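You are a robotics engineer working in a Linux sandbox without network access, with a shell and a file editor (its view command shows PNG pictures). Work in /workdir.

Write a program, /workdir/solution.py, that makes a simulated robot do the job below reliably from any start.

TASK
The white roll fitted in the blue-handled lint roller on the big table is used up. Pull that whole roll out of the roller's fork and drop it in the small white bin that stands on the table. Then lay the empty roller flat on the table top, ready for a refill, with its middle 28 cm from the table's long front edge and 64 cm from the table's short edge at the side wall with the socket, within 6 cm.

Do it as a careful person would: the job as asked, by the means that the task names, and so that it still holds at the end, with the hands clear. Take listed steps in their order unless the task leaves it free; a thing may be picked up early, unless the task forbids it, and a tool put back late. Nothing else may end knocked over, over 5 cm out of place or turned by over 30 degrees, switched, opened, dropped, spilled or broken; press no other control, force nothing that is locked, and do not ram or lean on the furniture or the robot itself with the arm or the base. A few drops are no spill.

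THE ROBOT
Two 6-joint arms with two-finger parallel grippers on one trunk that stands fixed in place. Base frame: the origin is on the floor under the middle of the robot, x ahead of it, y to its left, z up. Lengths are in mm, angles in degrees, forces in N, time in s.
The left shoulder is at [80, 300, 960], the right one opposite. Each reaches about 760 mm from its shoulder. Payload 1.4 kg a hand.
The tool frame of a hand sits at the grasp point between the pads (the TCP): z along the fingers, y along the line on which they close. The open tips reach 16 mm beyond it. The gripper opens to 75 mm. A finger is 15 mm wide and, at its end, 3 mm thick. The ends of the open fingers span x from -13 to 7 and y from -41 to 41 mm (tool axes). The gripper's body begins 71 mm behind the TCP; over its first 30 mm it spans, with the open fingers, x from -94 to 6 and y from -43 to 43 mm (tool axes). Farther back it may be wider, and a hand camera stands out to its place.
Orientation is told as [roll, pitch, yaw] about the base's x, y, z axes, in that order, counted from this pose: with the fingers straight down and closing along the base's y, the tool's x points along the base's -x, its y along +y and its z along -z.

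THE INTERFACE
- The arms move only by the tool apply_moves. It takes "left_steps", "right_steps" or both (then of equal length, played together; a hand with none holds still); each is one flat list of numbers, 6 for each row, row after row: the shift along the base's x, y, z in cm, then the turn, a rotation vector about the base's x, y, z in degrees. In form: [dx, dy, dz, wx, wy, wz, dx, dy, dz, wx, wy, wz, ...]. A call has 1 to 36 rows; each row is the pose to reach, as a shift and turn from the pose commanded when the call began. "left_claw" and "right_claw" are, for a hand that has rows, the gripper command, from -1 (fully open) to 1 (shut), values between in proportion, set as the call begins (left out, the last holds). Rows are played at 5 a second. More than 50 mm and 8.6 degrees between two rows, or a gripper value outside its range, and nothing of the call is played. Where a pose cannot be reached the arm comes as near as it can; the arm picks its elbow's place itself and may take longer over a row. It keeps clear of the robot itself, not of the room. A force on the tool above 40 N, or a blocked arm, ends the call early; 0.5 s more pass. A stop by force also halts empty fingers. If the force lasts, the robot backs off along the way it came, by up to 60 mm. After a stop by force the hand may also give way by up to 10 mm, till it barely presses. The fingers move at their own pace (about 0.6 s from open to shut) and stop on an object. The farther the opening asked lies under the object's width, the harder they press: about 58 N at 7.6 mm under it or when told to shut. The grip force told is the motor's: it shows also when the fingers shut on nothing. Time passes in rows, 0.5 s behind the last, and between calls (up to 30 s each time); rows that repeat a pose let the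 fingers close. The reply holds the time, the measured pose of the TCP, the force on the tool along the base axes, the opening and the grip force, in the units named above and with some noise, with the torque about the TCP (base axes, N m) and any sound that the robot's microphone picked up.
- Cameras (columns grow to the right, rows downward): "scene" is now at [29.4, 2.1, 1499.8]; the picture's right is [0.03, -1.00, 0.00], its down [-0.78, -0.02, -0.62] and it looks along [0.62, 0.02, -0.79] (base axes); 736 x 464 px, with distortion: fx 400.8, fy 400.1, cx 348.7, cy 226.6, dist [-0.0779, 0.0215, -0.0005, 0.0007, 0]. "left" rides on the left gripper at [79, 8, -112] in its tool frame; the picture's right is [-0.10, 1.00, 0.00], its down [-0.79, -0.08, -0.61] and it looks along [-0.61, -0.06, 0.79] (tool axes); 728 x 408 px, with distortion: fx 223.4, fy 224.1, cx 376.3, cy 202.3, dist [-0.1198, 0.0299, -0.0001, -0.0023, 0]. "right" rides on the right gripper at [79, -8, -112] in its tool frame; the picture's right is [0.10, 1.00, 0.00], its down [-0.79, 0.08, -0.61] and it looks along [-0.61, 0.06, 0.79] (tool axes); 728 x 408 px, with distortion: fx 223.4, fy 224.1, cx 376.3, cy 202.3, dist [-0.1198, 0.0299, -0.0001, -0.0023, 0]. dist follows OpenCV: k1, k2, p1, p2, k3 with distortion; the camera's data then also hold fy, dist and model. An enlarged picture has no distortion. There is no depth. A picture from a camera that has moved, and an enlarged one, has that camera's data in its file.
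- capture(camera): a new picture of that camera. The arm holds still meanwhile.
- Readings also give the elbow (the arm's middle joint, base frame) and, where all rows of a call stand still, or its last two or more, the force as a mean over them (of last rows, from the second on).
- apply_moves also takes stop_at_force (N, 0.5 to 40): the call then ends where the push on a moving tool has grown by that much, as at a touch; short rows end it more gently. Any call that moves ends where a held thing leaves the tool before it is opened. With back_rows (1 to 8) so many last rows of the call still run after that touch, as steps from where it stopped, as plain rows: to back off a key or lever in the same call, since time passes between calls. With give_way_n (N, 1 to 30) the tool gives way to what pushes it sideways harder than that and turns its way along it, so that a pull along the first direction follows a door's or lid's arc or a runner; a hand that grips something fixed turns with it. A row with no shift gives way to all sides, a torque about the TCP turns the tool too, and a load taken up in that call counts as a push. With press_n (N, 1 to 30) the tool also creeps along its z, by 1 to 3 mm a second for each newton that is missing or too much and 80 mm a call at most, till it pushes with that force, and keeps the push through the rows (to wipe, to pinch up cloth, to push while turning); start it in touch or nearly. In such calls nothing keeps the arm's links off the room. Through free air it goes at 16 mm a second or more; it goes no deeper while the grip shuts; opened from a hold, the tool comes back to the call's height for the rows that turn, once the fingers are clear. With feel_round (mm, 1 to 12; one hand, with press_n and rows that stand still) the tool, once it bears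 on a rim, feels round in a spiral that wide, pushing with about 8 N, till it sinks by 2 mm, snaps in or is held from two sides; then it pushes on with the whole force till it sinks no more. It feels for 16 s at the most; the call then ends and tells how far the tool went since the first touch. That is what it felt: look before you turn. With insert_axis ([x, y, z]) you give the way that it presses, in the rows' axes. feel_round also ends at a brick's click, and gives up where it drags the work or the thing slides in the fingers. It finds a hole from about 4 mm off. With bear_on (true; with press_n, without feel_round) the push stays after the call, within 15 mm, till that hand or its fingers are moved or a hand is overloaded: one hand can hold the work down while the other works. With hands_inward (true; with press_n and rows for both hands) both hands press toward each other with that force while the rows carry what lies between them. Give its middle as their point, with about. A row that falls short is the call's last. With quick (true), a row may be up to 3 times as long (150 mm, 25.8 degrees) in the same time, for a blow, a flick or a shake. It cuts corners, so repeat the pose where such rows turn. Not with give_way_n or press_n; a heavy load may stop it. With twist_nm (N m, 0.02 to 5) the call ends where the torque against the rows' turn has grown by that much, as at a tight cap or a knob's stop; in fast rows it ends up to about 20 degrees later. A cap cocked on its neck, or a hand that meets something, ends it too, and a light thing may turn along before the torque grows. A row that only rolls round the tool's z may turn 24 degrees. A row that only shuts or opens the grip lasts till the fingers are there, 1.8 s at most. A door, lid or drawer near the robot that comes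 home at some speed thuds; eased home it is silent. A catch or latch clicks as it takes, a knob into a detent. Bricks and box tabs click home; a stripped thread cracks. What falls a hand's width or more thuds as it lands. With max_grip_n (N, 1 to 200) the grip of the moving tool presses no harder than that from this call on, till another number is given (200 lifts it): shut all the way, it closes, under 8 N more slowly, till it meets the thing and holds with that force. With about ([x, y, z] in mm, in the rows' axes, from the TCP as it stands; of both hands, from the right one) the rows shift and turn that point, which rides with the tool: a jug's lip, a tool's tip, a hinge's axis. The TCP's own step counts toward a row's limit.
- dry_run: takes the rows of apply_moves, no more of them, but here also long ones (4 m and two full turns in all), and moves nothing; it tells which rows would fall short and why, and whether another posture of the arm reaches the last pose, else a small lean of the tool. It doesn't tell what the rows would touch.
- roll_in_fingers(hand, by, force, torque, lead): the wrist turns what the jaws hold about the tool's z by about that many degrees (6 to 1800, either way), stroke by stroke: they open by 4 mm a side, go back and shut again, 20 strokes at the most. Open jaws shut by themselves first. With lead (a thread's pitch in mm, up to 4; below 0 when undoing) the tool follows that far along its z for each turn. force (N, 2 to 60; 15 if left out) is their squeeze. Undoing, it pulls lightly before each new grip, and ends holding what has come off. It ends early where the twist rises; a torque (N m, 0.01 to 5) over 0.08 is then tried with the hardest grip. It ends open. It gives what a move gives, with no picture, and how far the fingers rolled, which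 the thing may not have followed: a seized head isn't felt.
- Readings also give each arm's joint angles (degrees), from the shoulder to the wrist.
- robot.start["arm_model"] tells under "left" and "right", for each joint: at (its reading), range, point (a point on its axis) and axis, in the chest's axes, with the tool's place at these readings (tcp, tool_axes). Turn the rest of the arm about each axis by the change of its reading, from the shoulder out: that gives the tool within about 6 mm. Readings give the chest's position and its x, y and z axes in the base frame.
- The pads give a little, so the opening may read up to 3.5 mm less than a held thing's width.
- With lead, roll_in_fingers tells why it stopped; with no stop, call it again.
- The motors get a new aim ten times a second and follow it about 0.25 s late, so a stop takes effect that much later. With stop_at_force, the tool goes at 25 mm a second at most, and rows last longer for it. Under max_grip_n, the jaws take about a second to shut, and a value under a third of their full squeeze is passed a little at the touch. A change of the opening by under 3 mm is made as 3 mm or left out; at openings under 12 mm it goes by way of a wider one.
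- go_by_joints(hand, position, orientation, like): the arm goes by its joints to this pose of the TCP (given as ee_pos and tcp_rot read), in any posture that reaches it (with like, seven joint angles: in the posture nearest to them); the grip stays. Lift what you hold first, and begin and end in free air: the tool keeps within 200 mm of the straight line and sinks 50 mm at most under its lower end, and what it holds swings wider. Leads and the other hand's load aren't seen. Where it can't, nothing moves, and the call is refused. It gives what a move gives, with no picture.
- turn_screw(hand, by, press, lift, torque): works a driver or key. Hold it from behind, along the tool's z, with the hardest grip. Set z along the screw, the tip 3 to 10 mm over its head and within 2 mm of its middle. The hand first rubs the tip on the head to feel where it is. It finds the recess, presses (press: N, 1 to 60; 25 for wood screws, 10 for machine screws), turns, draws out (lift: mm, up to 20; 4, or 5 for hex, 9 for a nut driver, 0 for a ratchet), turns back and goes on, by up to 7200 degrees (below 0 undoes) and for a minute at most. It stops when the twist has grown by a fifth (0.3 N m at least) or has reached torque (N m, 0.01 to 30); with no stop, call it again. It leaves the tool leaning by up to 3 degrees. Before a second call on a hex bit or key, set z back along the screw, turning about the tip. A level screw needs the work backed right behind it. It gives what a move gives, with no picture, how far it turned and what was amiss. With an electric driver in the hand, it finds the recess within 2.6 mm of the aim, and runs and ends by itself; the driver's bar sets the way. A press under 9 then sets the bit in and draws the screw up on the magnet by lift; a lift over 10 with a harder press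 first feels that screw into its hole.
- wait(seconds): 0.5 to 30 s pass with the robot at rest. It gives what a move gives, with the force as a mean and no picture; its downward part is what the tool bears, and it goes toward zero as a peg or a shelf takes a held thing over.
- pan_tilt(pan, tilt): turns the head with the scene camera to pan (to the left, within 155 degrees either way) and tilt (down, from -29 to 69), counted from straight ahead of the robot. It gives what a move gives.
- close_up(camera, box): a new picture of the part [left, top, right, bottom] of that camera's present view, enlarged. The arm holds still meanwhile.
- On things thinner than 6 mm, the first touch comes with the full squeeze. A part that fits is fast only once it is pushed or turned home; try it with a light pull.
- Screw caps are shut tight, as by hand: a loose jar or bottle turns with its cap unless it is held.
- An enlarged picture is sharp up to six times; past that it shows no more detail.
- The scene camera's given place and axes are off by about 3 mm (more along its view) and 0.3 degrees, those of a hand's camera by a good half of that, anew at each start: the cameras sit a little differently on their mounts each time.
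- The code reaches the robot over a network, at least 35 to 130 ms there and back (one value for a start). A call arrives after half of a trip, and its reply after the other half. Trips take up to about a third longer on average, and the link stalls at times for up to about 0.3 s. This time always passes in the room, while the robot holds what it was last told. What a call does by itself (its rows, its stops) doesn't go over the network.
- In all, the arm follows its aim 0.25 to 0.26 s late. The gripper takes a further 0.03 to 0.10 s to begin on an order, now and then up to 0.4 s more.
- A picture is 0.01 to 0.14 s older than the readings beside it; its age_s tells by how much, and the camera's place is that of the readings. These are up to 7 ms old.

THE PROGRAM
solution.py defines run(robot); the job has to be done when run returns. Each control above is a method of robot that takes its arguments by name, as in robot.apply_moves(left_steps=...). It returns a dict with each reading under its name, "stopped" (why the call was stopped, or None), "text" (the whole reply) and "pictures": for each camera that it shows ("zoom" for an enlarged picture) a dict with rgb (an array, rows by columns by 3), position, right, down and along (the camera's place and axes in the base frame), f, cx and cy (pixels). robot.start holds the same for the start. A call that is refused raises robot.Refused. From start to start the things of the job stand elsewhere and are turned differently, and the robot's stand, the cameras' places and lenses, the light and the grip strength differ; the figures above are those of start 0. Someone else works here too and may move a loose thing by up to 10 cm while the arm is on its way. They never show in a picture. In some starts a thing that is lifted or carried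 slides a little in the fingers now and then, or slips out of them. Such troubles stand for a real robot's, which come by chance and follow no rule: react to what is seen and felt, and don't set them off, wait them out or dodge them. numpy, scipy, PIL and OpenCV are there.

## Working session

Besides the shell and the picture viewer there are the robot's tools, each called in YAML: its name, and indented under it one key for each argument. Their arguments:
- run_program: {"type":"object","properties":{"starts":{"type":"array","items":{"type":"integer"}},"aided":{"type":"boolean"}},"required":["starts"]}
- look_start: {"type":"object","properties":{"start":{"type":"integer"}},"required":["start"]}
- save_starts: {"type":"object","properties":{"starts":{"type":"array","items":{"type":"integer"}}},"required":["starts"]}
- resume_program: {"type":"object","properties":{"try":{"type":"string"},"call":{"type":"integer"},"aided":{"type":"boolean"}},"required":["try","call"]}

Start 0 reads:
time: 0.0
left_ee_pos: [395.6, 303.2, 889.6]
left_tcp_rot: [0.5, 0.3, 0.0]
left_contact_force: [-0.9, -0.3, 0.7]
left_ft_torque: [0.02, 0.01, 0.0]
left_finger_gap: 75.0
left_grasp_force: 0.1
left_joint angles: [-0.3, 26.5, 0.0, 92.7, 61.2, 90.5, -0.3]
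left_elbow: [198.1, 301.0, 1195.9]
right_ee_pos: [398.1, -302.9, 884.7]
right_tcp_rot: [-0.3, -0.2, 0.1]
right_contact_force: [-0.5, -0.6, -0.8]
right_ft_torque: [0.04, -0.01, 0.0]
right_finger_gap: 75.0
right_grasp_force: 0.1
right_joint angles: [-0.3, 26.8, 0.0, 93.2, 59.8, 90.3, -0.3]
right_elbow: [199.1, -301.0, 1196.1]
chest position: [-0.0, 0.1, 960.0]
chest axes: [[1.0, 0.0, 0.0], [0.0, 1.0, 0.0], [0.0, 0.0, 1.0]]
head pan, tilt: [1.6, 51.7]
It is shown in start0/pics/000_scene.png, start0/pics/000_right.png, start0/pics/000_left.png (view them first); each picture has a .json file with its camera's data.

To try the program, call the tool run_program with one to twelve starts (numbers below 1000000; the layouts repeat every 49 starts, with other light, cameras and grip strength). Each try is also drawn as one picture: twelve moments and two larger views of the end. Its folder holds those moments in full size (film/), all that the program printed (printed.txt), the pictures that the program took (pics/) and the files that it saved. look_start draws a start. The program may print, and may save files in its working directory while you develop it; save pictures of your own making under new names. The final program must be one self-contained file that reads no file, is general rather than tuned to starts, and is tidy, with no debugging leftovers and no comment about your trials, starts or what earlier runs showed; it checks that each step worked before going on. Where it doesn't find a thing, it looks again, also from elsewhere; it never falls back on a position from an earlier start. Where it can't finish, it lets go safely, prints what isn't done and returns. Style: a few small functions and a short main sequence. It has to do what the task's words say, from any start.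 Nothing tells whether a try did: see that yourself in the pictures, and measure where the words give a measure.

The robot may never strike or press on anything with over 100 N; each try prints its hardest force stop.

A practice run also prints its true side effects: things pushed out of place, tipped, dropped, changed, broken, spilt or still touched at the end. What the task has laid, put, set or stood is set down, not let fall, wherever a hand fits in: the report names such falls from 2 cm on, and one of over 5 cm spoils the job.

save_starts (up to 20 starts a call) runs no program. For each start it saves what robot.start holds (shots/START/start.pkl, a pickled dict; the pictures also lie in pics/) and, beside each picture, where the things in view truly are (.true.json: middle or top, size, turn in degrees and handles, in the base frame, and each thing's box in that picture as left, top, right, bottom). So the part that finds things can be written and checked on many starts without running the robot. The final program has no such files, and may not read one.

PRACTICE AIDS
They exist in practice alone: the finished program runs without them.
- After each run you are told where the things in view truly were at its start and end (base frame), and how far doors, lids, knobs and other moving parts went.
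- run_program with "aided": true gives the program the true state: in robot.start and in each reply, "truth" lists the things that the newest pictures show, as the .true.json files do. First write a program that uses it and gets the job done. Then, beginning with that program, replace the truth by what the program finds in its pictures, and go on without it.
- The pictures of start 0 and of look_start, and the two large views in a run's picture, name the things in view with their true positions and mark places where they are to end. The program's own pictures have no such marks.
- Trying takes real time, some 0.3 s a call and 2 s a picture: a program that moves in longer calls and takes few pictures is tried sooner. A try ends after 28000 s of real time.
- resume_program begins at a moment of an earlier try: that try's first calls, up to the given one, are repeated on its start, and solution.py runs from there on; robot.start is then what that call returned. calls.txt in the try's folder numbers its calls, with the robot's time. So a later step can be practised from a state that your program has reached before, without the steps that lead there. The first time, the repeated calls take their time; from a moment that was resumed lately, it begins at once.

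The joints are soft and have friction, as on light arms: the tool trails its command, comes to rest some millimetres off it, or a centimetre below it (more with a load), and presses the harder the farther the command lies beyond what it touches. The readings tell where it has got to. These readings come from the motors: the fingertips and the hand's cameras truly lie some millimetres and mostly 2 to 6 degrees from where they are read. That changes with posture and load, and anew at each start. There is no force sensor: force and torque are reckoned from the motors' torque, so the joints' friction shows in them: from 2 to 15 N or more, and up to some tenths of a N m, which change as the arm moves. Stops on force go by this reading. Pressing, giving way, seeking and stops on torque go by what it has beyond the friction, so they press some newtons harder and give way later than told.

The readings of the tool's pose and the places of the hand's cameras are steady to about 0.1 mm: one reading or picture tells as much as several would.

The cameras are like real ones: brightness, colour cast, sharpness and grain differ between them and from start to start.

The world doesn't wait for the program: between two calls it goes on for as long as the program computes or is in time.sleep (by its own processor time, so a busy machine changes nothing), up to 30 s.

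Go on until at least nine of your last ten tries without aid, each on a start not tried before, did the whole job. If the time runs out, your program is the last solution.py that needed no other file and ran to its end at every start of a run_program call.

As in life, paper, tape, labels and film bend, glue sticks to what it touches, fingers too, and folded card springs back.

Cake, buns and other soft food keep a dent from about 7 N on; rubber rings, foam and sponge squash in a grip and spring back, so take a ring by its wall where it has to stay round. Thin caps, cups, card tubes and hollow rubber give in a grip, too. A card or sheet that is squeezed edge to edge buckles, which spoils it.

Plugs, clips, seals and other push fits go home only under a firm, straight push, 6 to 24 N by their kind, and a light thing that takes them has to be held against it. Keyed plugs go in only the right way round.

```bash
cd /workdir; ls -laR . | head -50; cat start0/pics/*.json; nproc; python3 -V
```

```text
.:
total 16
drwxr-xr-x  4 agent agent 4096 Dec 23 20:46 .
drwxr-xr-x 22 root  root  4096 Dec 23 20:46 ..
drwxr-xr-x  2 agent agent 4096 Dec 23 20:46 pics
drwxr-xr-x  3 agent agent 4096 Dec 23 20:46 start0

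./pics:
total 8
drwxr-xr-x 2 agent agent 4096 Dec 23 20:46 .
drwxr-xr-x 4 agent agent 4096 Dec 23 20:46 ..

./start0:
total 12
drwxr-xr-x 3 agent agent 4096 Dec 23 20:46 .
drwxr-xr-x 4 agent agent 4096 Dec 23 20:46 ..
drwxr-xr-x 2 agent agent 4096 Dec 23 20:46 pics

./start0/pics:
total 1196
drwxr-xr-x 2 agent agent   4096 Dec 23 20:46 .
drwxr-xr-x 3 agent agent   4096 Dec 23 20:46 ..
-rw-r--r-- 1 agent agent    275 Jan  1  1970 000_left.json
-rw-r--r-- 1 agent agent 353411 Jan  1  1970 000_left.png
-rw-r--r-- 1 agent agent    276 Jan  1  1970 000_right.json
-rw-r--r-- 1 agent agent 436135 Jan  1  1970 000_right.png
-rw-r--r-- 1 agent agent    271 Jan  1  1970 000_scene.json
-rw-r--r-- 1 agent agent 406864 Jan  1  1970 000_scene.png
{"position": [317.1, 309.0, 1001.8], "right": [0.0968, 0.9953, 0.008], "down": [0.7903, -0.0817, 0.6072], "along": [0.605, -0.0525, -0.7946], "f": 223.4, "cx": 376.3, "cy": 202.3, "fy": 224.1, "dist": [-0.1198, 0.0299, -0.0001, -0.0023, 0], "model": "radial", "age_s": 0.112}{"position": [319.1, -310.0, 996.7], "right": [-0.0993, 0.995, -0.0053], "down": [0.7843, 0.0815, 0.6149], "along": [0.6122, 0.0569, -0.7886], "f": 223.4, "cx": 376.3, "cy": 202.3, "fy": 224.1, "dist": [-0.1198, 0.0299, -0.0001, -0.0023, 0], "model": "radial", "age_s": 0.097}{"position": [29.4, 2.1, 1499.8], "right": [0.0281, -0.9996, 0.0], "down": [-0.7849, -0.0221, -0.6193], "along": [0.619, 0.0174, -0.7852], "f": 400.8, "cx": 348.7, "cy": 226.6, "fy": 400.1, "dist": [-0.0779, 0.0215, -0.0005, 0.0007, 0], "model": "radial", "age_s": 0.127}2
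Python 3.13.15
```

View /workdir/start0/pics/000_scene.png

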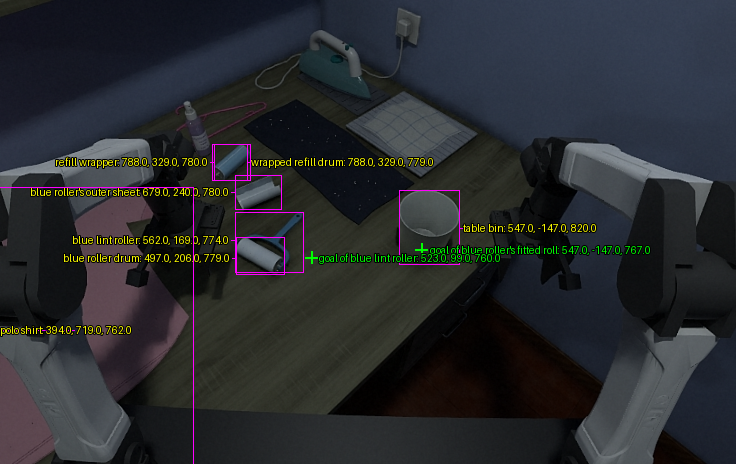

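View /workdir/start0/pics/000_right.png

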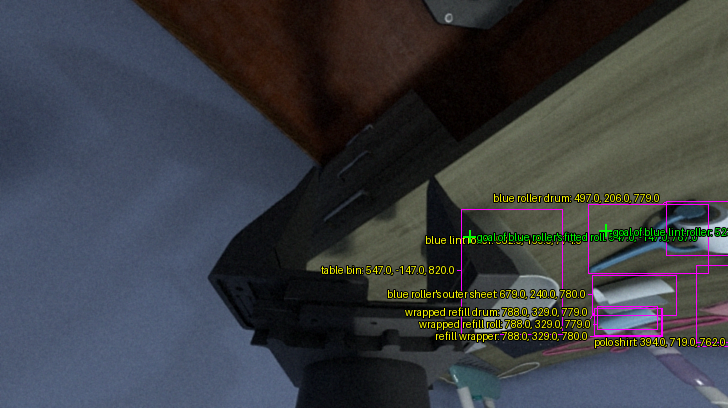

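View /workdir/start0/pics/000_left.png

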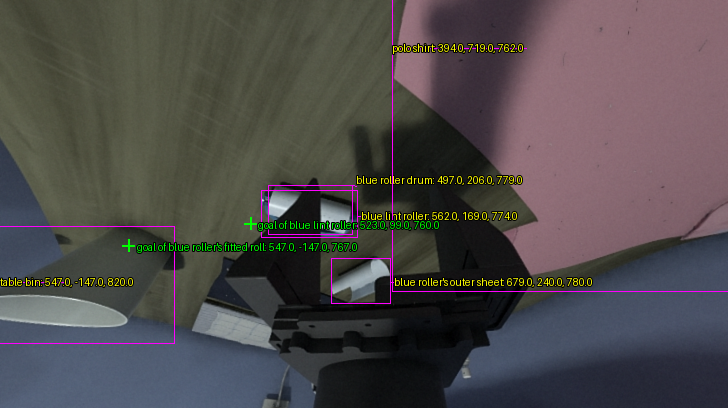

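save_starts:
  starts: [0,1,2,3,4,5,6,7,8,9,10,11,12,13,14,15,16,17,18,19]

```text
shots/0: start.pkl, pics/000_scene.true.json, pics/000_right.true.json, pics/000_left.true.json
shots/1: start.pkl, pics/000_scene.true.json, pics/000_right.true.json, pics/000_left.true.json
shots/2: start.pkl, pics/000_scene.true.json, pics/000_right.true.json, pics/000_left.true.json
shots/3: start.pkl, pics/000_scene.true.json, pics/000_right.true.json, pics/000_left.true.json
shots/4: start.pkl, pics/000_scene.true.json, pics/000_right.true.json, pics/000_left.true.json
shots/5: start.pkl, pics/000_scene.true.json, pics/000_right.true.json, pics/000_left.true.json
shots/6: start.pkl, pics/000_scene.true.json, pics/000_right.true.json, pics/000_left.true.json
shots/7: start.pkl, pics/000_scene.true.json, pics/000_right.true.json, pics/000_left.true.json
shots/8: start.pkl, pics/000_scene.true.json, pics/000_right.true.json, pics/000_left.true.json
shots/9: start.pkl, pics/000_scene.true.json, pics/000_right.true.json, pics/000_left.true.json
shots/10: start.pkl, pics/000_scene.true.json, pics/000_right.true.json, pics/000_left.true.json
shots/11: start.pkl, pics/000_scene.true.json, pics/000_right.true.json, pics/000_left.true.json
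shots/12: start.pkl, pics/000_scene.true.json, pics/000_right.true.json, pics/000_left.true.json
shots/13: start.pkl, pics/000_scene.true.json, pics/000_right.true.json, pics/000_left.true.json
shots/14: start.pkl, pics/000_scene.true.json, pics/000_right.true.json, pics/000_left.true.json
shots/15: start.pkl, pics/000_scene.true.json, pics/000_right.true.json, pics/000_left.true.json
shots/16: start.pkl, pics/000_scene.true.json, pics/000_right.true.json, pics/000_left.true.json
shots/17: start.pkl, pics/000_scene.true.json, pics/000_right.true.json, pics/000_left.true.json
shots/18: start.pkl, pics/000_scene.true.json, pics/000_right.true.json, pics/000_left.true.json
shots/19: start.pkl, pics/000_scene.true.json, pics/000_right.true.json, pics/000_left.true.json
```

look_start:
  start: 1

```text
time: 0.0
left_ee_pos: [397.1, 302.5, 886.0]
left_tcp_rot: [0.3, -0.1, 0.0]
left_contact_force: [0.0, 1.6, 0.1]
left_ft_torque: [0.01, -0.03, 0.02]
left_finger_gap: 75.0
left_grasp_force: 0.0
left_joint angles: [-0.3, 26.6, 0.0, 93.1, 60.1, 90.3, -0.3]
left_elbow: [197.9, 301.2, 1195.9]
right_ee_pos: [394.9, -300.0, 884.8]
right_tcp_rot: [-0.3, 0.5, 0.5]
right_contact_force: [0.0, 0.3, 0.3]
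right_ft_torque: [-0.01, 0.01, -0.02]
right_finger_gap: 75.0
right_grasp_force: 0.1
right_joint angles: [0.2, 26.7, 0.0, 93.3, 60.4, 90.3, -0.3]
right_elbow: [199.1, -299.0, 1195.9]
chest position: [-0.1, 0.2, 960.1]
chest axes: [[1.0, 0.0, 0.0], [0.0, 1.0, 0.0], [0.0, 0.0, 1.0]]
head pan, tilt: [-0.9, 64.0]
pictures: runs/002_start1/pics/000_scene.png, runs/002_start1/pics/000_right.png, runs/002_start1/pics/000_left.png
```

save_starts:
  starts: [20,21,22,23,24,25,26,27,28,29,30,31,32,33,34,35,36,37,38,39]

```text
shots/20: start.pkl, pics/000_scene.true.json, pics/000_right.true.json, pics/000_left.true.json
shots/21: start.pkl, pics/000_scene.true.json, pics/000_right.true.json, pics/000_left.true.json
shots/22: start.pkl, pics/000_scene.true.json, pics/000_right.true.json, pics/000_left.true.json
shots/23: start.pkl, pics/000_scene.true.json, pics/000_right.true.json, pics/000_left.true.json
shots/24: start.pkl, pics/000_scene.true.json, pics/000_right.true.json, pics/000_left.true.json
shots/25: start.pkl, pics/000_scene.true.json, pics/000_right.true.json, pics/000_left.true.json
shots/26: start.pkl, pics/000_scene.true.json, pics/000_right.true.json, pics/000_left.true.json
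shots/27: start.pkl, pics/000_scene.true.json, pics/000_right.true.json, pics/000_left.true.json
shots/28: start.pkl, pics/000_scene.true.json, pics/000_right.true.json, pics/000_left.true.json
shots/29: start.pkl, pics/000_scene.true.json, pics/000_right.true.json, pics/000_left.true.json
shots/30: start.pkl, pics/000_scene.true.json, pics/000_right.true.json, pics/000_left.true.json
shots/31: start.pkl, pics/000_scene.true.json, pics/000_right.true.json, pics/000_left.true.json
shots/32: start.pkl, pics/000_scene.true.json, pics/000_right.true.json, pics/000_left.true.json
shots/33: start.pkl, pics/000_scene.true.json, pics/000_right.true.json, pics/000_left.true.json
shots/34: start.pkl, pics/000_scene.true.json, pics/000_right.true.json, pics/000_left.true.json
shots/35: start.pkl, pics/000_scene.true.json, pics/000_right.true.json, pics/000_left.true.json
shots/36: start.pkl, pics/000_scene.true.json, pics/000_right.true.json, pics/000_left.true.json
shots/37: start.pkl, pics/000_scene.true.json, pics/000_right.true.json, pics/000_left.true.json
shots/38: start.pkl, pics/000_scene.true.json, pics/000_right.true.json, pics/000_left.true.json
shots/39: start.pkl, pics/000_scene.true.json, pics/000_right.true.json, pics/000_left.true.json
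```

```bash
cd /workdir; ls shots/0 shots/0/pics; cat shots/0/pics/000_scene.true.json; echo; python3 -c "
import pickle
d=pickle.load(open('shots/0/start.pkl','rb'))
for k,v in d.items():
    if k=='pictures':
        for c,p in v.items(): print(c,{a:(b if a!='rgb' else b.shape) for a,b in p.items()})
    else: print(k,repr(v))
"
```

```text
shots/0:
pics
start.pkl

shots/0/pics:
000_left.json
000_left.png
000_left.true.json
000_right.json
000_right.png
000_right.true.json
000_scene.json
000_scene.png
000_scene.true.json
{"time_s": 0.0, "things": [{"name": "blue lint roller", "centre": [562.0, 169.0, 774.0], "size": [124.0, 161.0, 28.0], "yaw": 60.0, "tilt": 0, "foot_top_z": [760.0, 787.0], "box": [235, 212, 303, 272]}, {"name": "table bin", "centre": [547.0, -147.0, 820.0], "size": [122.0, 119.0, 120.0], "yaw": 25.0, "tilt": 0, "foot_top_z": [760.0, 880.0], "box": [399, 190, 459, 264]}, {"name": "clothes care table", "top": [547.0, 371.0, 760.0], "size": [1610.0, 958.0], "yaw": -45.0}, {"name": "blue roller drum", "centre": [497.0, 206.0, 779.0], "moves": "turns", "axis": [0.49, 0.87, 0.0], "pivot": [497.0, 206.0, 779.0], "now": 0.0, "shut_open": [0.0, 360.0], "box": [236, 237, 284, 274]}, {"name": "blue roller's outer sheet", "centre": [679.0, 240.0, 780.0], "corners": [[673.0, 295.0, 787.0], [629.0, 266.0, 787.0], [682.0, 184.0, 787.0], [727.0, 213.0, 787.0]], "top_z": 807.0, "own_corners": [[664.0, 289.0, 807.0], [717.0, 207.0, 807.0], [687.0, 187.0, 802.0], [634.0, 269.0, 802.0]], "lies_open": 0.48, "box": [235, 175, 281, 209]}, {"name": "wrapped refill drum", "centre": [788.0, 329.0, 779.0], "moves": "turns", "axis": [0.87, -0.5, 0.0], "pivot": [788.0, 329.0, 779.0], "now": 0.0, "shut_open": [0.0, 360.0], "box": [212, 144, 247, 180]}, {"name": "wrapped refill roll",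 "centre": [788.0, 329.0, 779.0], "size": [118.0, 5.0, 5.0], "yaw": -30.0, "tilt": 0, "foot_top_z": [777.0, 782.0]}, {"name": "refill wrapper", "centre": [788.0, 329.0, 780.0], "corners": [[841.0, 322.0, 774.0], [756.0, 371.0, 774.0], [736.0, 336.0, 783.0], [821.0, 287.0, 783.0]], "top_z": 799.0, "own_corners": [[745.0, 351.0, 799.0], [830.0, 302.0, 799.0], [829.0, 301.0, 799.0], [744.0, 350.0, 799.0]], "lies_open": 0.37, "box": [214, 144, 250, 180]}, {"name": "polo shirt", "centre": [394.0, 719.0, 762.0], "corners": [[538.0, 1016.0, 767.0], [174.0, 1088.0, 762.0], [279.0, 355.0, 762.0], [762.0, 499.0, 762.0]], "top_z": 773.0, "own_corners": [[6.0, 684.0, 762.0], [358.0, 331.0, 762.0], [774.0, 558.0, 761.0], [233.0, 1100.0, 761.0]], "lies_open": 1.0, "neck": [615.0, 940.0, 762.0], "box": [-45, 187, 193, 478]}]}
stopped None
text 'time: 0.0\nleft_ee_pos: [395.6, 303.2, 889.6]\nleft_tcp_rot: [0.5, 0.3, 0.0]\nleft_contact_force: [-0.9, -0.3, 0.7]\nleft_ft_torque: [0.02, 0.01, 0.0]\nleft_finger_gap: 75.0\nleft_grasp_force: 0.1\nleft_joint angles: [-0.3, 26.5, 0.0, 92.7, 61.2, 90.5, -0.3]\nleft_elbow: [198.1, 301.0, 1195.9]\nright_ee_pos: [398.1, -302.9, 884.7]\nright_tcp_rot: [-0.3, -0.2, 0.1]\nright_contact_force: [-0.5, -0.6, -0.8]\nright_ft_torque: [0.04, -0.01, 0.0]\nright_finger_gap: 75.0\nright_grasp_force: 0.1\nright_joint angles: [-0.3, 26.8, 0.0, 93.2, 59.8, 90.3, -0.3]\nright_elbow: [199.1, -301.0, 1196.1]\nchest position: [-0.0, 0.1, 960.0]\nchest axes: [[1.0, 0.0, 0.0], [0.0, 1.0, 0.0], [0.0, 0.0, 1.0]]\nhead pan, tilt: [1.6, 51.7]'
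time 0.0
left_ee_pos [395.6, 303.2, 889.6]
left_tcp_rot [0.5, 0.3, 0.0]
left_contact_force [-0.9, -0.3, 0.7]
left_ft_torque [0.02, 0.01, 0.0]
left_finger_gap 75.0
left_grasp_force 0.1
left_joint angles [-0.3, 26.5, 0.0, 92.7, 61.2, 90.5, -0.3]
left_elbow [198.1, 301.0, 1195.9]
right_ee_pos [398.1, -302.9, 884.7]
right_tcp_rot [-0.3, -0.2, 0.1]
right_contact_force [-0.5, -0.6, -0.8]
right_ft_torque [0.04, -0.01, 0.0]
right_finger_gap 75.0
right_grasp_force 0.1
right_joint angles [-0.3, 26.8, 0.0, 93.2, 59.8, 90.3, -0.3]
right_elbow [199.1, -301.0, 1196.1]
chest position [-0.0, 0.1, 960.0]
chest axes [[1.0, 0.0, 0.0], [0.0, 1.0, 0.0], [0.0, 0.0, 1.0]]
head pan, tilt [1.6, 51.7]
scene {'position': array([  29.4,    2.1, 1499.8]), 'right': array([ 0.0281, -0.9996,  0.    ]), 'down': array([-0.7849, -0.0221, -0.6193]), 'along': array([ 0.619 ,  0.0174, -0.7852]), 'f': 400.8, 'cx': 348.7, 'cy': 226.6, 'fy': 400.1, 'dist': array([-0.0779,  0.0215, -0.0005,  0.0007,  0.    ]), 'model': 'radial', 'age_s': 0.127, 'rgb': (464, 736, 3)}
right {'position': array([ 319.1, -310. ,  996.7]), 'right': array([-0.0993,  0.995 , -0.0053]), 'down': array([0.7843, 0.0815, 0.6149]), 'along': array([ 0.6122,  0.0569, -0.7886]), 'f': 223.4, 'cx': 376.3, 'cy': 202.3, 'fy': 224.1, 'dist': array([-1.198e-01,  2.990e-02, -1.000e-04, -2.300e-03,  0.000e+00]), 'model': 'radial', 'age_s': 0.097, 'rgb': (408, 728, 3)}
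left {'position': array([ 317.1,  309. , 1001.8]), 'right': array([0.0968, 0.9953, 0.008 ]), 'down': array([ 0.7903, -0.0817,  0.6072]), 'along': array([ 0.605 , -0.0525, -0.7946]), 'f': 223.4, 'cx': 376.3, 'cy': 202.3, 'fy': 224.1, 'dist': array([-1.198e-01,  2.990e-02, -1.000e-04, -2.300e-03,  0.000e+00]), 'model': 'radial', 'age_s': 0.112, 'rgb': (408, 728, 3)}
arm_model {'left': {'at': [-0.27, 26.45, 0.0, 92.65, 61.19, 90.46, -0.27], 'range': [[-148.0, 173.0], [-88.0, 118.0], [0.0, 0.0], [2.0, 175.0], [-88.0, 88.0], [2.0, 178.0], [-118.0, 118.0]], 'point': [[60.0, 300.0, -40.9], [80.0, 300.1, 0.0], [80.0, 300.1, 0.0], [197.6, 300.6, 236.4], [440.8, 301.8, 169.6], [480.0, 302.0, 95.4], [440.3, 302.1, 60.3]], 'axis': [[0.0, 0.0, -1.0], [-0.0047, 1.0, 0.0], [0.0, 0.0, 0.0], [-0.0047, 1.0, 0.0], [-0.0047, 1.0, 0.0], [1.0, 0.0047, -0.0053], [0.0053, -0.008, 1.0]], 'slides': [False, False, False, False, False, False, False], 'tcp': [395.6, 303.1, -70.5], 'tool_axes': [[-1.0, 0.0, 0.0053], [0.0001, 1.0, 0.008], [-0.0053, 0.008, -1.0]]}, 'right': {'at': [-0.28, 26.79, 0.0, 93.22, 59.76, 90.3, -0.33], 'range': [[-148.0, 173.0], [-88.0, 118.0], [0.0, 0.0], [2.0, 175.0], [-88.0, 88.0], [2.0, 178.0], [-118.0, 118.0]], 'point': [[60.0, -300.0, -40.9], [80.0, -300.1, 0.0], [80.0, -300.1, 0.0], [199.0, -300.7, 235.7], [441.1, -301.8, 165.1], [480.9, -302.1, 91.2], [441.6, -302.1, 55.8]], 'axis': [[0.0, 0.0, 1.0], [0.0049, 1.0, 0.0], [0.0, 0.0, 0.0], [0.0049, 1.0, 0.0], [0.0049, 1.0, 0.0], [-1.0, 0.0049, -0.0041], [0.0041, -0.0053, -1.0]], 'slides': [False, False, False, False, False, False, False], 'tcp': [398.1, -302.8, -75.4], 'tool_axes': [[-1.0, -0.0009, -0.0041], [-0.0009, 1.0, -0.0053], [0.0041, -0.0053, -1.0]]}}
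```

View /workdir/runs/002_start1/pics/000_scene.png

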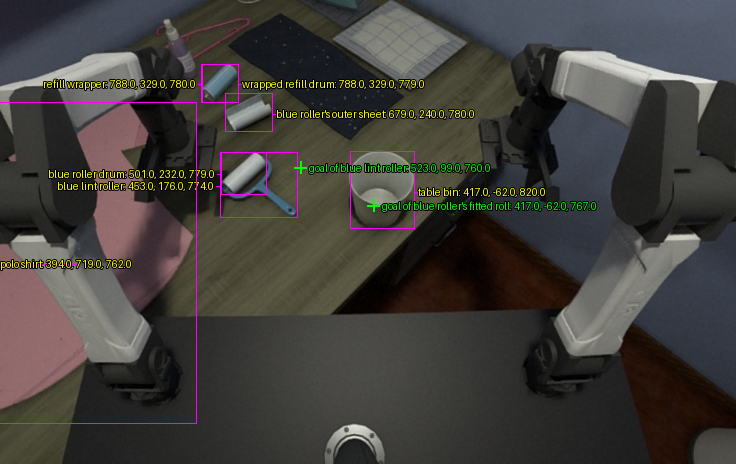

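save_starts:
  starts: [40,41,42,43,44,45,46,47,48,49,50,51,52,53,54,55,56,57,58,59]

```text
shots/40: start.pkl, pics/000_scene.true.json, pics/000_right.true.json, pics/000_left.true.json
shots/41: start.pkl, pics/000_scene.true.json, pics/000_right.true.json, pics/000_left.true.json
shots/42: start.pkl, pics/000_scene.true.json, pics/000_right.true.json, pics/000_left.true.json
shots/43: start.pkl, pics/000_scene.true.json, pics/000_right.true.json, pics/000_left.true.json
shots/44: start.pkl, pics/000_scene.true.json, pics/000_right.true.json, pics/000_left.true.json
shots/45: start.pkl, pics/000_scene.true.json, pics/000_right.true.json, pics/000_left.true.json
shots/46: start.pkl, pics/000_scene.true.json, pics/000_right.true.json, pics/000_left.true.json
shots/47: start.pkl, pics/000_scene.true.json, pics/000_right.true.json, pics/000_left.true.json
shots/48: start.pkl, pics/000_scene.true.json, pics/000_right.true.json, pics/000_left.true.json
shots/49: start.pkl, pics/000_scene.true.json, pics/000_right.true.json, pics/000_left.true.json
shots/50: start.pkl, pics/000_scene.true.json, pics/000_right.true.json, pics/000_left.true.json
shots/51: start.pkl, pics/000_scene.true.json, pics/000_right.true.json, pics/000_left.true.json
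shots/52: start.pkl, pics/000_scene.true.json, pics/000_right.true.json, pics/000_left.true.json
shots/53: start.pkl, pics/000_scene.true.json, pics/000_right.true.json, pics/000_left.true.json
shots/54: start.pkl, pics/000_scene.true.json, pics/000_right.true.json, pics/000_left.true.json
shots/55: start.pkl, pics/000_scene.true.json, pics/000_right.true.json, pics/000_left.true.json
shots/56: start.pkl, pics/000_scene.true.json, pics/000_right.true.json, pics/000_left.true.json
shots/57: start.pkl, pics/000_scene.true.json, pics/000_right.true.json, pics/000_left.true.json
shots/58: start.pkl, pics/000_scene.true.json, pics/000_right.true.json, pics/000_left.true.json
shots/59: start.pkl, pics/000_scene.true.json, pics/000_right.true.json, pics/000_left.true.json
```

```bash
cd /workdir; cat > tab.py <<'E'
import json,pickle,glob,os
import numpy as np
for s in sorted(int(os.path.basename(p)) for p in glob.glob('shots/*')):
    th={}
    for c in ['left','right','scene']:
        for t in json.load(open(f'shots/{s}/pics/000_{c}.true.json'))['things']: th[t['name']]=t
    d=pickle.load(open(f'shots/{s}/start.pkl','rb'))
    r=th['blue lint roller'];b=th['table bin'];t=th['clothes care table'];dr=th['blue roller drum']
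    h=np.array(r['centre'])-np.array(dr['centre'])
    print(s,'rol',r['centre'],r['size'],'hdir %.0f'%np.degrees(np.arctan2(h[1],h[0])),'drum',dr['centre'],'bin',b['centre'],b['size'][0],'tab',t['top'],t['size'],t['yaw'],d['head pan, tilt'], [ (n[:10],v.get('centre')[:2]) for n,v in th.items() if n not in('blue lint roller','table bin','clothes care table','blue roller drum','wrapped refill roll','refill wrapper','polo shirt')])
E
python3 tab.py
```

```text
0 rol [562.0, 169.0, 774.0] [124.0, 161.0, 28.0] hdir -30 drum [497.0, 206.0, 779.0] bin [547.0, -147.0, 820.0] 122.0 tab [547.0, 371.0, 760.0] [1610.0, 958.0] -45.0 [1.6, 51.7] [('blue rolle', [679.0, 240.0]), ('wrapped re', [788.0, 329.0])]
1 rol [453.0, 176.0, 774.0] [124.0, 161.0, 28.0] hdir -131 drum [501.0, 232.0, 779.0] bin [417.0, -62.0, 820.0] 122.0 tab [547.0, 371.0, 760.0] [1610.0, 958.0] -45.0 [-0.9, 64.0] [('blue rolle', [679.0, 240.0]), ('wrapped re', [788.0, 329.0])]
2 rol [493.0, 100.0, 774.0] [124.0, 161.0, 28.0] hdir 64 drum [461.0, 34.0, 779.0] bin [511.0, -149.0, 820.0] 122.0 tab [583.0, 335.0, 760.0] [1610.0, 958.0] -45.0 [41.6, 59.4] [('blue rolle', [714.0, 205.0]), ('wrapped re', [824.0, 293.0])]
3 rol [348.0, 123.0, 774.0] [124.0, 161.0, 28.0] hdir 26 drum [281.0, 91.0, 779.0] bin [551.0, -153.0, 820.0] 122.0 tab [512.0, 335.0, 760.0] [1610.0, 958.0] -45.0 [-13.2, 60.5] [('blue rolle', [281.0, 91.0]), ('blue rolle', [643.0, 205.0]), ('wrapped re', [753.0, 293.0]), ('top care t', [715.0, -243.0]), ('fabric spr', [813.0, 389.0]), ('fabric spr', [813.0, 389.0])]
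4 rol [551.0, 70.0, 774.0] [124.0, 161.0, 28.0] hdir -167 drum [623.0, 87.0, 779.0] bin [543.0, -219.0, 820.0] 122.0 tab [689.0, 229.0, 760.0] [1610.0, 958.0] -45.0 [27.6, 61.9] []
5 rol [368.0, 69.0, 774.0] [124.0, 161.0, 28.0] hdir 33 drum [306.0, 29.0, 779.0] bin [588.0, -178.0, 820.0] 122.0 tab [583.0, 264.0, 760.0] [1610.0, 958.0] -45.0 [38.5, 68.8] [('blue rolle', [306.0, 29.0]), ('blue rolle', [714.0, 134.0])]
6 rol [494.0, 106.0, 774.0] [124.0, 161.0, 28.0] hdir 17 drum [424.0, 84.0, 779.0] bin [571.0, -170.0, 820.0] 122.0 tab [618.0, 300.0, 760.0] [1610.0, 958.0] -45.0 [33.6, 68.8] [('blue rolle', [749.0, 170.0])]
7 rol [404.0, 79.0, 774.0] [124.0, 161.0, 28.0] hdir 97 drum [413.0, 6.0, 779.0] bin [552.0, -263.0, 820.0] 122.0 tab [583.0, 264.0, 760.0] [1610.0, 958.0] -45.0 [29.6, 68.8] [('blue rolle', [413.0, 6.0]), ('blue rolle', [714.0, 134.0]), ('wrapped re', [824.0, 223.0])]
8 rol [381.0, 89.0, 774.0] [124.0, 161.0, 28.0] hdir 40 drum [325.0, 42.0, 779.0] bin [643.0, -254.0, 820.0] 122.0 tab [583.0, 264.0, 760.0] [1610.0, 958.0] -45.0 [33.3, 68.8] [('blue rolle', [325.0, 42.0]), ('blue rolle', [714.0, 134.0]), ('wrapped re', [824.0, 223.0])]
9 rol [431.0, 148.0, 774.0] [124.0, 161.0, 28.0] hdir 130 drum [478.0, 92.0, 779.0] bin [504.0, -166.0, 820.0] 122.0 tab [547.0, 371.0, 760.0] [1610.0, 958.0] -45.0 [1.2, 65.8] [('blue rolle', [679.0, 240.0]), ('wrapped re', [788.0, 329.0])]
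10 rol [322.0, -69.0, 773.0] [124.0, 161.0, 28.0] hdir -136 drum [375.0, -18.0, 779.0] bin [516.0, -228.0, 820.0] 122.0 tab [512.0, 335.0, 760.0] [1610.0, 958.0] -45.0 [3.6, 56.1] [('blue rolle', [643.0, 205.0]), ('wrapped re', [753.0, 293.0]), ('top care t', [715.0, -243.0]), ('fabric spr', [813.0, 389.0]), ('fabric spr', [813.0, 389.0])]
11 rol [395.0, 182.0, 774.0] [124.0, 161.0, 28.0] hdir 167 drum [467.0, 166.0, 779.0] bin [600.0, -163.0, 820.0] 122.0 tab [583.0, 335.0, 760.0] [1610.0, 958.0] -45.0 [38.7, 68.8] [('blue rolle', [714.0, 205.0]), ('wrapped re', [824.0, 293.0])]
12 rol [415.0, 8.0, 774.0] [124.0, 161.0, 28.0] hdir -13 drum [343.0, 24.0, 779.0] bin [559.0, -274.0, 820.0] 122.0 tab [547.0, 300.0, 760.0] [1610.0, 958.0] -45.0 [34.2, 68.8] [('blue rolle', [679.0, 170.0]), ('wrapped re', [788.0, 258.0]), ('top care t', [750.0, -278.0])]
13 rol [361.0, 33.0, 774.0] [124.0, 161.0, 28.0] hdir 62 drum [327.0, -32.0, 779.0] bin [488.0, -211.0, 820.0] 122.0 tab [583.0, 264.0, 760.0] [1610.0, 958.0] -45.0 [37.2, 68.8] [('blue rolle', [327.0, -32.0]), ('blue rolle', [714.0, 134.0]), ('wrapped re', [824.0, 223.0])]
14 rol [304.0, 167.0, 774.0] [124.0, 161.0, 28.0] hdir 114 drum [334.0, 100.0, 779.0] bin [472.0, -141.0, 820.0] 122.0 tab [512.0, 335.0, 760.0] [1610.0, 958.0] -45.0 [-2.6, 56.2] [('blue rolle', [334.0, 100.0]), ('blue rolle', [643.0, 205.0]), ('wrapped re', [753.0, 293.0]), ('top care t', [715.0, -243.0]), ('fabric spr', [813.0, 389.0]), ('fabric spr', [813.0, 389.0])]
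15 rol [446.0, 12.0, 774.0] [124.0, 161.0, 28.0] hdir -80 drum [433.0, 84.0, 779.0] bin [553.0, -296.0, 820.0] 122.0 tab [583.0, 264.0, 760.0] [1610.0, 958.0] -45.0 [31.6, 68.8] [('blue rolle', [433.0, 84.0]), ('blue rolle', [714.0, 134.0]), ('wrapped re', [824.0, 223.0])]
16 rol [333.0, 43.0, 774.0] [124.0, 161.0, 28.0] hdir -122 drum [372.0, 105.0, 779.0] bin [508.0, -170.0, 820.0] 122.0 tab [547.0, 300.0, 760.0] [1610.0, 958.0] -45.0 [42.9, 68.8] [('blue rolle', [372.0, 105.0]), ('blue rolle', [679.0, 170.0]), ('wrapped re', [788.0, 258.0]), ('top care t', [750.0, -278.0])]
17 rol [416.0, 82.0, 774.0] [124.0, 161.0, 28.0] hdir 1 drum [343.0, 81.0, 779.0] bin [637.0, -120.0, 820.0] 122.0 tab [618.0, 371.0, 760.0] [1610.0, 958.0] -45.0 [38.0, 55.1] [('blue rolle', [343.0, 81.0]), ('blue rolle', [749.0, 240.0])]
18 rol [383.0, 139.0, 774.0] [124.0, 161.0, 28.0] hdir 13 drum [312.0, 122.0, 779.0] bin [509.0, -180.0, 820.0] 122.0 tab [547.0, 300.0, 760.0] [1610.0, 958.0] -45.0 [41.7, 68.8] [('blue rolle', [312.0, 122.0]), ('blue rolle', [679.0, 170.0]), ('wrapped re', [788.0, 258.0]), ('top care t', [750.0, -278.0])]
19 rol [487.0, 63.0, 774.0] [124.0, 161.0, 28.0] hdir -70 drum [462.0, 132.0, 779.0] bin [537.0, -158.0, 820.0] 122.0 tab [583.0, 335.0, 760.0] [1610.0, 958.0] -45.0 [43.7, 68.8] [('blue rolle', [714.0, 205.0]), ('wrapped re', [824.0, 293.0])]
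20 rol [439.0, 115.0, 774.0] [124.0, 161.0, 28.0] hdir 74 drum [419.0, 44.0, 779.0] bin [549.0, -28.0, 820.0] 122.0 tab [547.0, 300.0, 760.0] [1610.0, 958.0] -45.0 [52.5, 68.8] [('blue rolle', [419.0, 44.0]), ('blue rolle', [679.0, 170.0]), ('wrapped re', [788.0, 258.0]), ('top care t', [750.0, -278.0])]
21 rol [340.0, 75.0, 774.0] [124.0, 161.0, 28.0] hdir 149 drum [403.0, 37.0, 779.0] bin [539.0, -3.0, 820.0] 122.0 tab [547.0, 300.0, 760.0] [1610.0, 958.0] -45.0 [49.1, 68.8] [('blue rolle', [679.0, 170.0]), ('wrapped re', [788.0, 258.0]), ('top care t', [750.0, -278.0])]
22 rol [539.0, 113.0, 774.0] [124.0, 161.0, 28.0] hdir 28 drum [474.0, 78.0, 779.0] bin [481.0, -123.0, 820.0] 122.0 tab [583.0, 335.0, 760.0] [1610.0, 958.0] -45.0 [43.0, 59.5] [('blue rolle', [714.0, 205.0]), ('wrapped re', [824.0, 293.0])]
23 rol [418.0, 65.0, 774.0] [124.0, 161.0, 28.0] hdir 29 drum [354.0, 29.0, 779.0] bin [504.0, -115.0, 820.0] 122.0 tab [618.0, 300.0, 760.0] [1610.0, 958.0] -45.0 [41.8, 58.3] [('blue rolle', [354.0, 29.0]), ('blue rolle', [749.0, 170.0])]
24 rol [438.0, 25.0, 774.0] [124.0, 161.0, 28.0] hdir 98 drum [448.0, -48.0, 779.0] bin [544.0, -251.0, 820.0] 122.0 tab [618.0, 300.0, 760.0] [1610.0, 958.0] -45.0 [31.6, 68.4] [('blue rolle', [749.0, 170.0])]
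25 rol [367.0, -23.0, 774.0] [124.0, 161.0, 28.0] hdir 165 drum [439.0, -42.0, 779.0] bin [572.0, -245.0, 820.0] 122.0 tab [583.0, 335.0, 760.0] [1610.0, 958.0] -45.0 [34.5, 68.8] [('blue rolle', [714.0, 205.0]), ('wrapped re', [824.0, 293.0])]
26 rol [447.0, 11.0, 774.0] [124.0, 161.0, 28.0] hdir -142 drum [505.0, 56.0, 779.0] bin [558.0, -192.0, 820.0] 122.0 tab [583.0, 335.0, 760.0] [1610.0, 958.0] -45.0 [37.0, 68.8] [('blue rolle', [714.0, 205.0]), ('wrapped re', [824.0, 293.0])]
27 rol [383.0, -40.0, 774.0] [124.0, 161.0, 28.0] hdir -93 drum [387.0, 33.0, 779.0] bin [493.0, -227.0, 820.0] 122.0 tab [547.0, 300.0, 760.0] [1610.0, 958.0] -45.0 [38.8, 68.2] [('blue rolle', [387.0, 33.0]), ('blue rolle', [679.0, 170.0]), ('wrapped re', [788.0, 258.0]), ('top care t', [750.0, -278.0])]
28 rol [484.0, 73.0, 774.0] [124.0, 161.0, 28.0] hdir -101 drum [498.0, 145.0, 779.0] bin [506.0, -179.0, 820.0] 122.0 tab [583.0, 335.0, 760.0] [1610.0, 958.0] -45.0 [43.0, 57.1] [('blue rolle', [714.0, 205.0]), ('wrapped re', [824.0, 293.0])]
29 rol [412.0, 273.0, 774.0] [124.0, 161.0, 28.0] hdir 140 drum [468.0, 226.0, 779.0] bin [442.0, 36.0, 820.0] 122.0 tab [547.0, 371.0, 760.0] [1610.0, 958.0] -45.0 [-0.2, 50.7] [('blue rolle', [679.0, 240.0]), ('wrapped re', [788.0, 329.0]), ('top care t', [750.0, -207.0])]
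30 rol [420.0, -99.0, 774.0] [124.0, 161.0, 28.0] hdir -151 drum [484.0, -63.0, 779.0] bin [629.0, -275.0, 820.0] 122.0 tab [583.0, 264.0, 760.0] [1610.0, 958.0] -45.0 [32.7, 64.9] [('blue rolle', [714.0, 134.0]), ('wrapped re', [824.0, 223.0])]
31 rol [461.0, 169.0, 774.0] [124.0, 161.0, 28.0] hdir 81 drum [450.0, 97.0, 779.0] bin [548.0, -136.0, 820.0] 122.0 tab [583.0, 264.0, 760.0] [1610.0, 958.0] -45.0 [42.2, 68.8] [('blue rolle', [714.0, 134.0]), ('wrapped re', [824.0, 223.0])]
32 rol [434.0, 69.0, 774.0] [124.0, 161.0, 28.0] hdir -24 drum [367.0, 99.0, 779.0] bin [535.0, -189.0, 820.0] 122.0 tab [547.0, 300.0, 760.0] [1610.0, 958.0] -45.0 [39.9, 63.3] [('blue rolle', [367.0, 99.0]), ('blue rolle', [679.0, 170.0]), ('wrapped re', [788.0, 258.0]), ('top care t', [750.0, -278.0])]
33 rol [303.0, 51.0, 774.0] [124.0, 161.0, 28.0] hdir -143 drum [362.0, 95.0, 779.0] bin [499.0, -34.0, 820.0] 122.0 tab [547.0, 300.0, 760.0] [1610.0, 958.0] -45.0 [52.9, 63.9] [('blue rolle', [362.0, 95.0]), ('blue rolle', [679.0, 170.0]), ('wrapped re', [788.0, 258.0]), ('top care t', [750.0, -278.0])]
34 rol [345.0, 107.0, 774.0] [124.0, 161.0, 28.0] hdir -9 drum [273.0, 119.0, 779.0] bin [544.0, -190.0, 820.0] 122.0 tab [547.0, 300.0, 760.0] [1610.0, 958.0] -45.0 [39.0, 62.5] [('blue rolle', [273.0, 119.0]), ('blue rolle', [679.0, 170.0]), ('wrapped re', [788.0, 258.0]), ('top care t', [750.0, -278.0])]
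35 rol [590.0, 109.0, 774.0] [124.0, 161.0, 28.0] hdir -32 drum [528.0, 148.0, 779.0] bin [494.0, -86.0, 820.0] 122.0 tab [583.0, 335.0, 760.0] [1610.0, 958.0] -45.0 [40.6, 65.6] [('blue rolle', [714.0, 205.0]), ('wrapped re', [824.0, 293.0])]
36 rol [408.0, 89.0, 774.0] [124.0, 161.0, 28.0] hdir 97 drum [417.0, 16.0, 779.0] bin [611.0, -260.0, 820.0] 122.0 tab [583.0, 264.0, 760.0] [1610.0, 958.0] -45.0 [32.0, 65.7] [('blue rolle', [417.0, 16.0]), ('blue rolle', [714.0, 134.0]), ('wrapped re', [824.0, 223.0])]
37 rol [611.0, 50.0, 774.0] [124.0, 161.0, 28.0] hdir -9 drum [539.0, 61.0, 779.0] bin [542.0, -250.0, 820.0] 122.0 tab [583.0, 264.0, 760.0] [1610.0, 958.0] -45.0 [33.3, 65.1] [('blue rolle', [714.0, 134.0]), ('wrapped re', [824.0, 223.0])]
38 rol [497.0, 64.0, 774.0] [124.0, 161.0, 28.0] hdir -126 drum [540.0, 124.0, 779.0] bin [603.0, -264.0, 820.0] 122.0 tab [618.0, 300.0, 760.0] [1610.0, 958.0] -45.0 [32.6, 68.8] [('blue rolle', [749.0, 170.0])]
39 rol [392.0, 97.0, 774.0] [124.0, 161.0, 28.0] hdir 38 drum [334.0, 51.0, 779.0] bin [591.0, -211.0, 820.0] 122.0 tab [583.0, 335.0, 760.0] [1610.0, 958.0] -45.0 [38.5, 68.8] [('blue rolle', [334.0, 51.0]), ('blue rolle', [714.0, 205.0]), ('wrapped re', [824.0, 293.0])]
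40 rol [425.0, -45.0, 774.0] [124.0, 161.0, 28.0] hdir 132 drum [475.0, -100.0, 779.0] bin [623.0, -238.0, 820.0] 122.0 tab [583.0, 264.0, 760.0] [1610.0, 958.0] -45.0 [36.7, 68.8] [('blue rolle', [714.0, 134.0])]
41 rol [337.0, 106.0, 774.0] [124.0, 161.0, 28.0] hdir -18 drum [266.0, 129.0, 779.0] bin [481.0, -68.0, 820.0] 122.0 tab [512.0, 335.0, 760.0] [1610.0, 958.0] -45.0 [2.0, 59.3] [('blue rolle', [266.0, 129.0]), ('blue rolle', [643.0, 205.0]), ('wrapped re', [753.0, 293.0]), ('top care t', [715.0, -243.0]), ('fabric spr', [813.0, 389.0]), ('fabric spr', [813.0, 389.0])]
42 rol [313.0, 165.0, 774.0] [124.0, 161.0, 28.0] hdir 156 drum [380.0, 135.0, 779.0] bin [419.0, -32.0, 820.0] 122.0 tab [512.0, 335.0, 760.0] [1610.0, 958.0] -45.0 [28.9, 68.1] [('blue rolle', [380.0, 135.0]), ('blue rolle', [643.0, 205.0]), ('wrapped re', [753.0, 293.0]), ('top care t', [715.0, -243.0]), ('fabric spr', [813.0, 389.0]), ('fabric spr', [813.0, 389.0])]
43 rol [359.0, 80.0, 774.0] [124.0, 161.0, 28.0] hdir 134 drum [410.0, 27.0, 779.0] bin [542.0, -47.0, 820.0] 122.0 tab [583.0, 264.0, 760.0] [1610.0, 958.0] -45.0 [43.9, 68.8] [('blue rolle', [714.0, 134.0]), ('wrapped re', [824.0, 223.0])]
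44 rol [385.0, 118.0, 774.0] [124.0, 161.0, 28.0] hdir 58 drum [347.0, 56.0, 779.0] bin [537.0, -79.0, 820.0] 122.0 tab [618.0, 371.0, 760.0] [1610.0, 958.0] -45.0 [46.4, 68.8] [('blue rolle', [347.0, 56.0]), ('blue rolle', [749.0, 240.0])]
45 rol [330.0, 9.0, 774.0] [124.0, 161.0, 28.0] hdir -123 drum [370.0, 71.0, 779.0] bin [561.0, -260.0, 820.0] 122.0 tab [547.0, 300.0, 760.0] [1610.0, 958.0] -45.0 [35.0, 68.8] [('blue rolle', [370.0, 71.0]), ('blue rolle', [679.0, 170.0]), ('wrapped re', [788.0, 258.0]), ('top care t', [750.0, -278.0])]
46 rol [400.0, 54.0, 774.0] [124.0, 161.0, 28.0] hdir -36 drum [340.0, 97.0, 779.0] bin [524.0, -136.0, 820.0] 122.0 tab [583.0, 264.0, 760.0] [1610.0, 958.0] -45.0 [41.1, 68.8] [('blue rolle', [340.0, 97.0]), ('blue rolle', [714.0, 134.0]), ('wrapped re', [824.0, 223.0])]
47 rol [405.0, 228.0, 774.0] [124.0, 161.0, 28.0] hdir 175 drum [478.0, 221.0, 779.0] bin [467.0, -74.0, 820.0] 122.0 tab [547.0, 371.0, 760.0] [1610.0, 958.0] -45.0 [19.9, 67.4] [('blue rolle', [679.0, 240.0]), ('wrapped re', [788.0, 329.0])]
48 rol [491.0, 179.0, 774.0] [124.0, 161.0, 28.0] hdir 98 drum [501.0, 106.0, 779.0] bin [571.0, -232.0, 820.0] 122.0 tab [583.0, 264.0, 760.0] [1610.0, 958.0] -45.0 [33.4, 68.8] [('blue rolle', [714.0, 134.0]), ('wrapped re', [824.0, 223.0])]
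49 rol [562.0, 169.0, 774.0] [124.0, 161.0, 28.0] hdir -30 drum [497.0, 206.0, 779.0] bin [547.0, -147.0, 820.0] 122.0 tab [547.0, 371.0, 760.0] [1610.0, 958.0] -45.0 [-5.2, 45.4] [('blue rolle', [679.0, 240.0]), ('wrapped re', [788.0, 329.0])]
50 rol [453.0, 176.0, 774.0] [124.0, 161.0, 28.0] hdir -131 drum [501.0, 232.0, 779.0] bin [417.0, -62.0, 820.0] 122.0 tab [547.0, 371.0, 760.0] [1610.0, 958.0] -45.0 [17.4, 59.3] [('blue rolle', [679.0, 240.0]), ('wrapped re', [788.0, 329.0])]
51 rol [493.0, 100.0, 774.0] [124.0, 161.0, 28.0] hdir 64 drum [461.0, 34.0, 779.0] bin [511.0, -149.0, 820.0] 122.0 tab [583.0, 335.0, 760.0] [1610.0, 958.0] -45.0 [42.6, 61.6] [('blue rolle', [714.0, 205.0]), ('wrapped re', [824.0, 293.0])]
52 rol [348.0, 123.0, 774.0] [124.0, 161.0, 28.0] hdir 26 drum [281.0, 91.0, 779.0] bin [551.0, -153.0, 820.0] 122.0 tab [512.0, 335.0, 760.0] [1610.0, 958.0] -45.0 [-15.4, 56.5] [('blue rolle', [281.0, 91.0]), ('blue rolle', [643.0, 205.0]), ('wrapped re', [753.0, 293.0]), ('top care t', [715.0, -243.0]), ('fabric spr', [813.0, 389.0]), ('fabric spr', [813.0, 389.0])]
53 rol [551.0, 70.0, 774.0] [124.0, 161.0, 28.0] hdir -167 drum [623.0, 87.0, 779.0] bin [543.0, -219.0, 820.0] 122.0 tab [689.0, 229.0, 760.0] [1610.0, 958.0] -45.0 [27.9, 65.8] []
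54 rol [368.0, 69.0, 774.0] [124.0, 161.0, 28.0] hdir 33 drum [306.0, 29.0, 779.0] bin [588.0, -178.0, 820.0] 122.0 tab [583.0, 264.0, 760.0] [1610.0, 958.0] -45.0 [40.3, 68.8] [('blue rolle', [306.0, 29.0]), ('blue rolle', [714.0, 134.0])]
55 rol [494.0, 106.0, 774.0] [124.0, 161.0, 28.0] hdir 17 drum [424.0, 84.0, 779.0] bin [571.0, -170.0, 820.0] 122.0 tab [618.0, 300.0, 760.0] [1610.0, 958.0] -45.0 [39.6, 64.4] [('blue rolle', [749.0, 170.0])]
56 rol [404.0, 79.0, 774.0] [124.0, 161.0, 28.0] hdir 97 drum [413.0, 6.0, 779.0] bin [552.0, -263.0, 820.0] 122.0 tab [583.0, 264.0, 760.0] [1610.0, 958.0] -45.0 [31.8, 68.8] [('blue rolle', [413.0, 6.0]), ('blue rolle', [714.0, 134.0]), ('wrapped re', [824.0, 223.0])]
57 rol [381.0, 89.0, 774.0] [124.0, 161.0, 28.0] hdir 40 drum [325.0, 42.0, 779.0] bin [643.0, -254.0, 820.0] 122.0 tab [583.0, 264.0, 760.0] [1610.0, 958.0] -45.0 [37.9, 64.1] [('blue rolle', [325.0, 42.0]), ('blue rolle', [714.0, 134.0]), ('wrapped re', [824.0, 223.0])]
58 rol [431.0, 148.0, 774.0] [124.0, 161.0, 28.0] hdir 130 drum [478.0, 92.0, 779.0] bin [504.0, -166.0, 820.0] 122.0 tab [547.0, 371.0, 760.0] [1610.0, 958.0] -45.0 [-6.3, 47.4] [('blue rolle', [679.0, 240.0]), ('wrapped re', [788.0, 329.0])]
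59 rol [322.0, -69.0, 773.0] [124.0, 161.0, 28.0] hdir -136 drum [375.0, -18.0, 779.0] bin [516.0, -228.0, 820.0] 122.0 tab [512.0, 335.0, 760.0] [1610.0, 958.0] -45.0 [-26.2, 59.9] [('blue rolle', [643.0, 205.0]), ('wrapped re', [753.0, 293.0]), ('top care t', [715.0, -243.0]), ('fabric spr', [813.0, 389.0]), ('fabric spr', [813.0, 389.0])]
```

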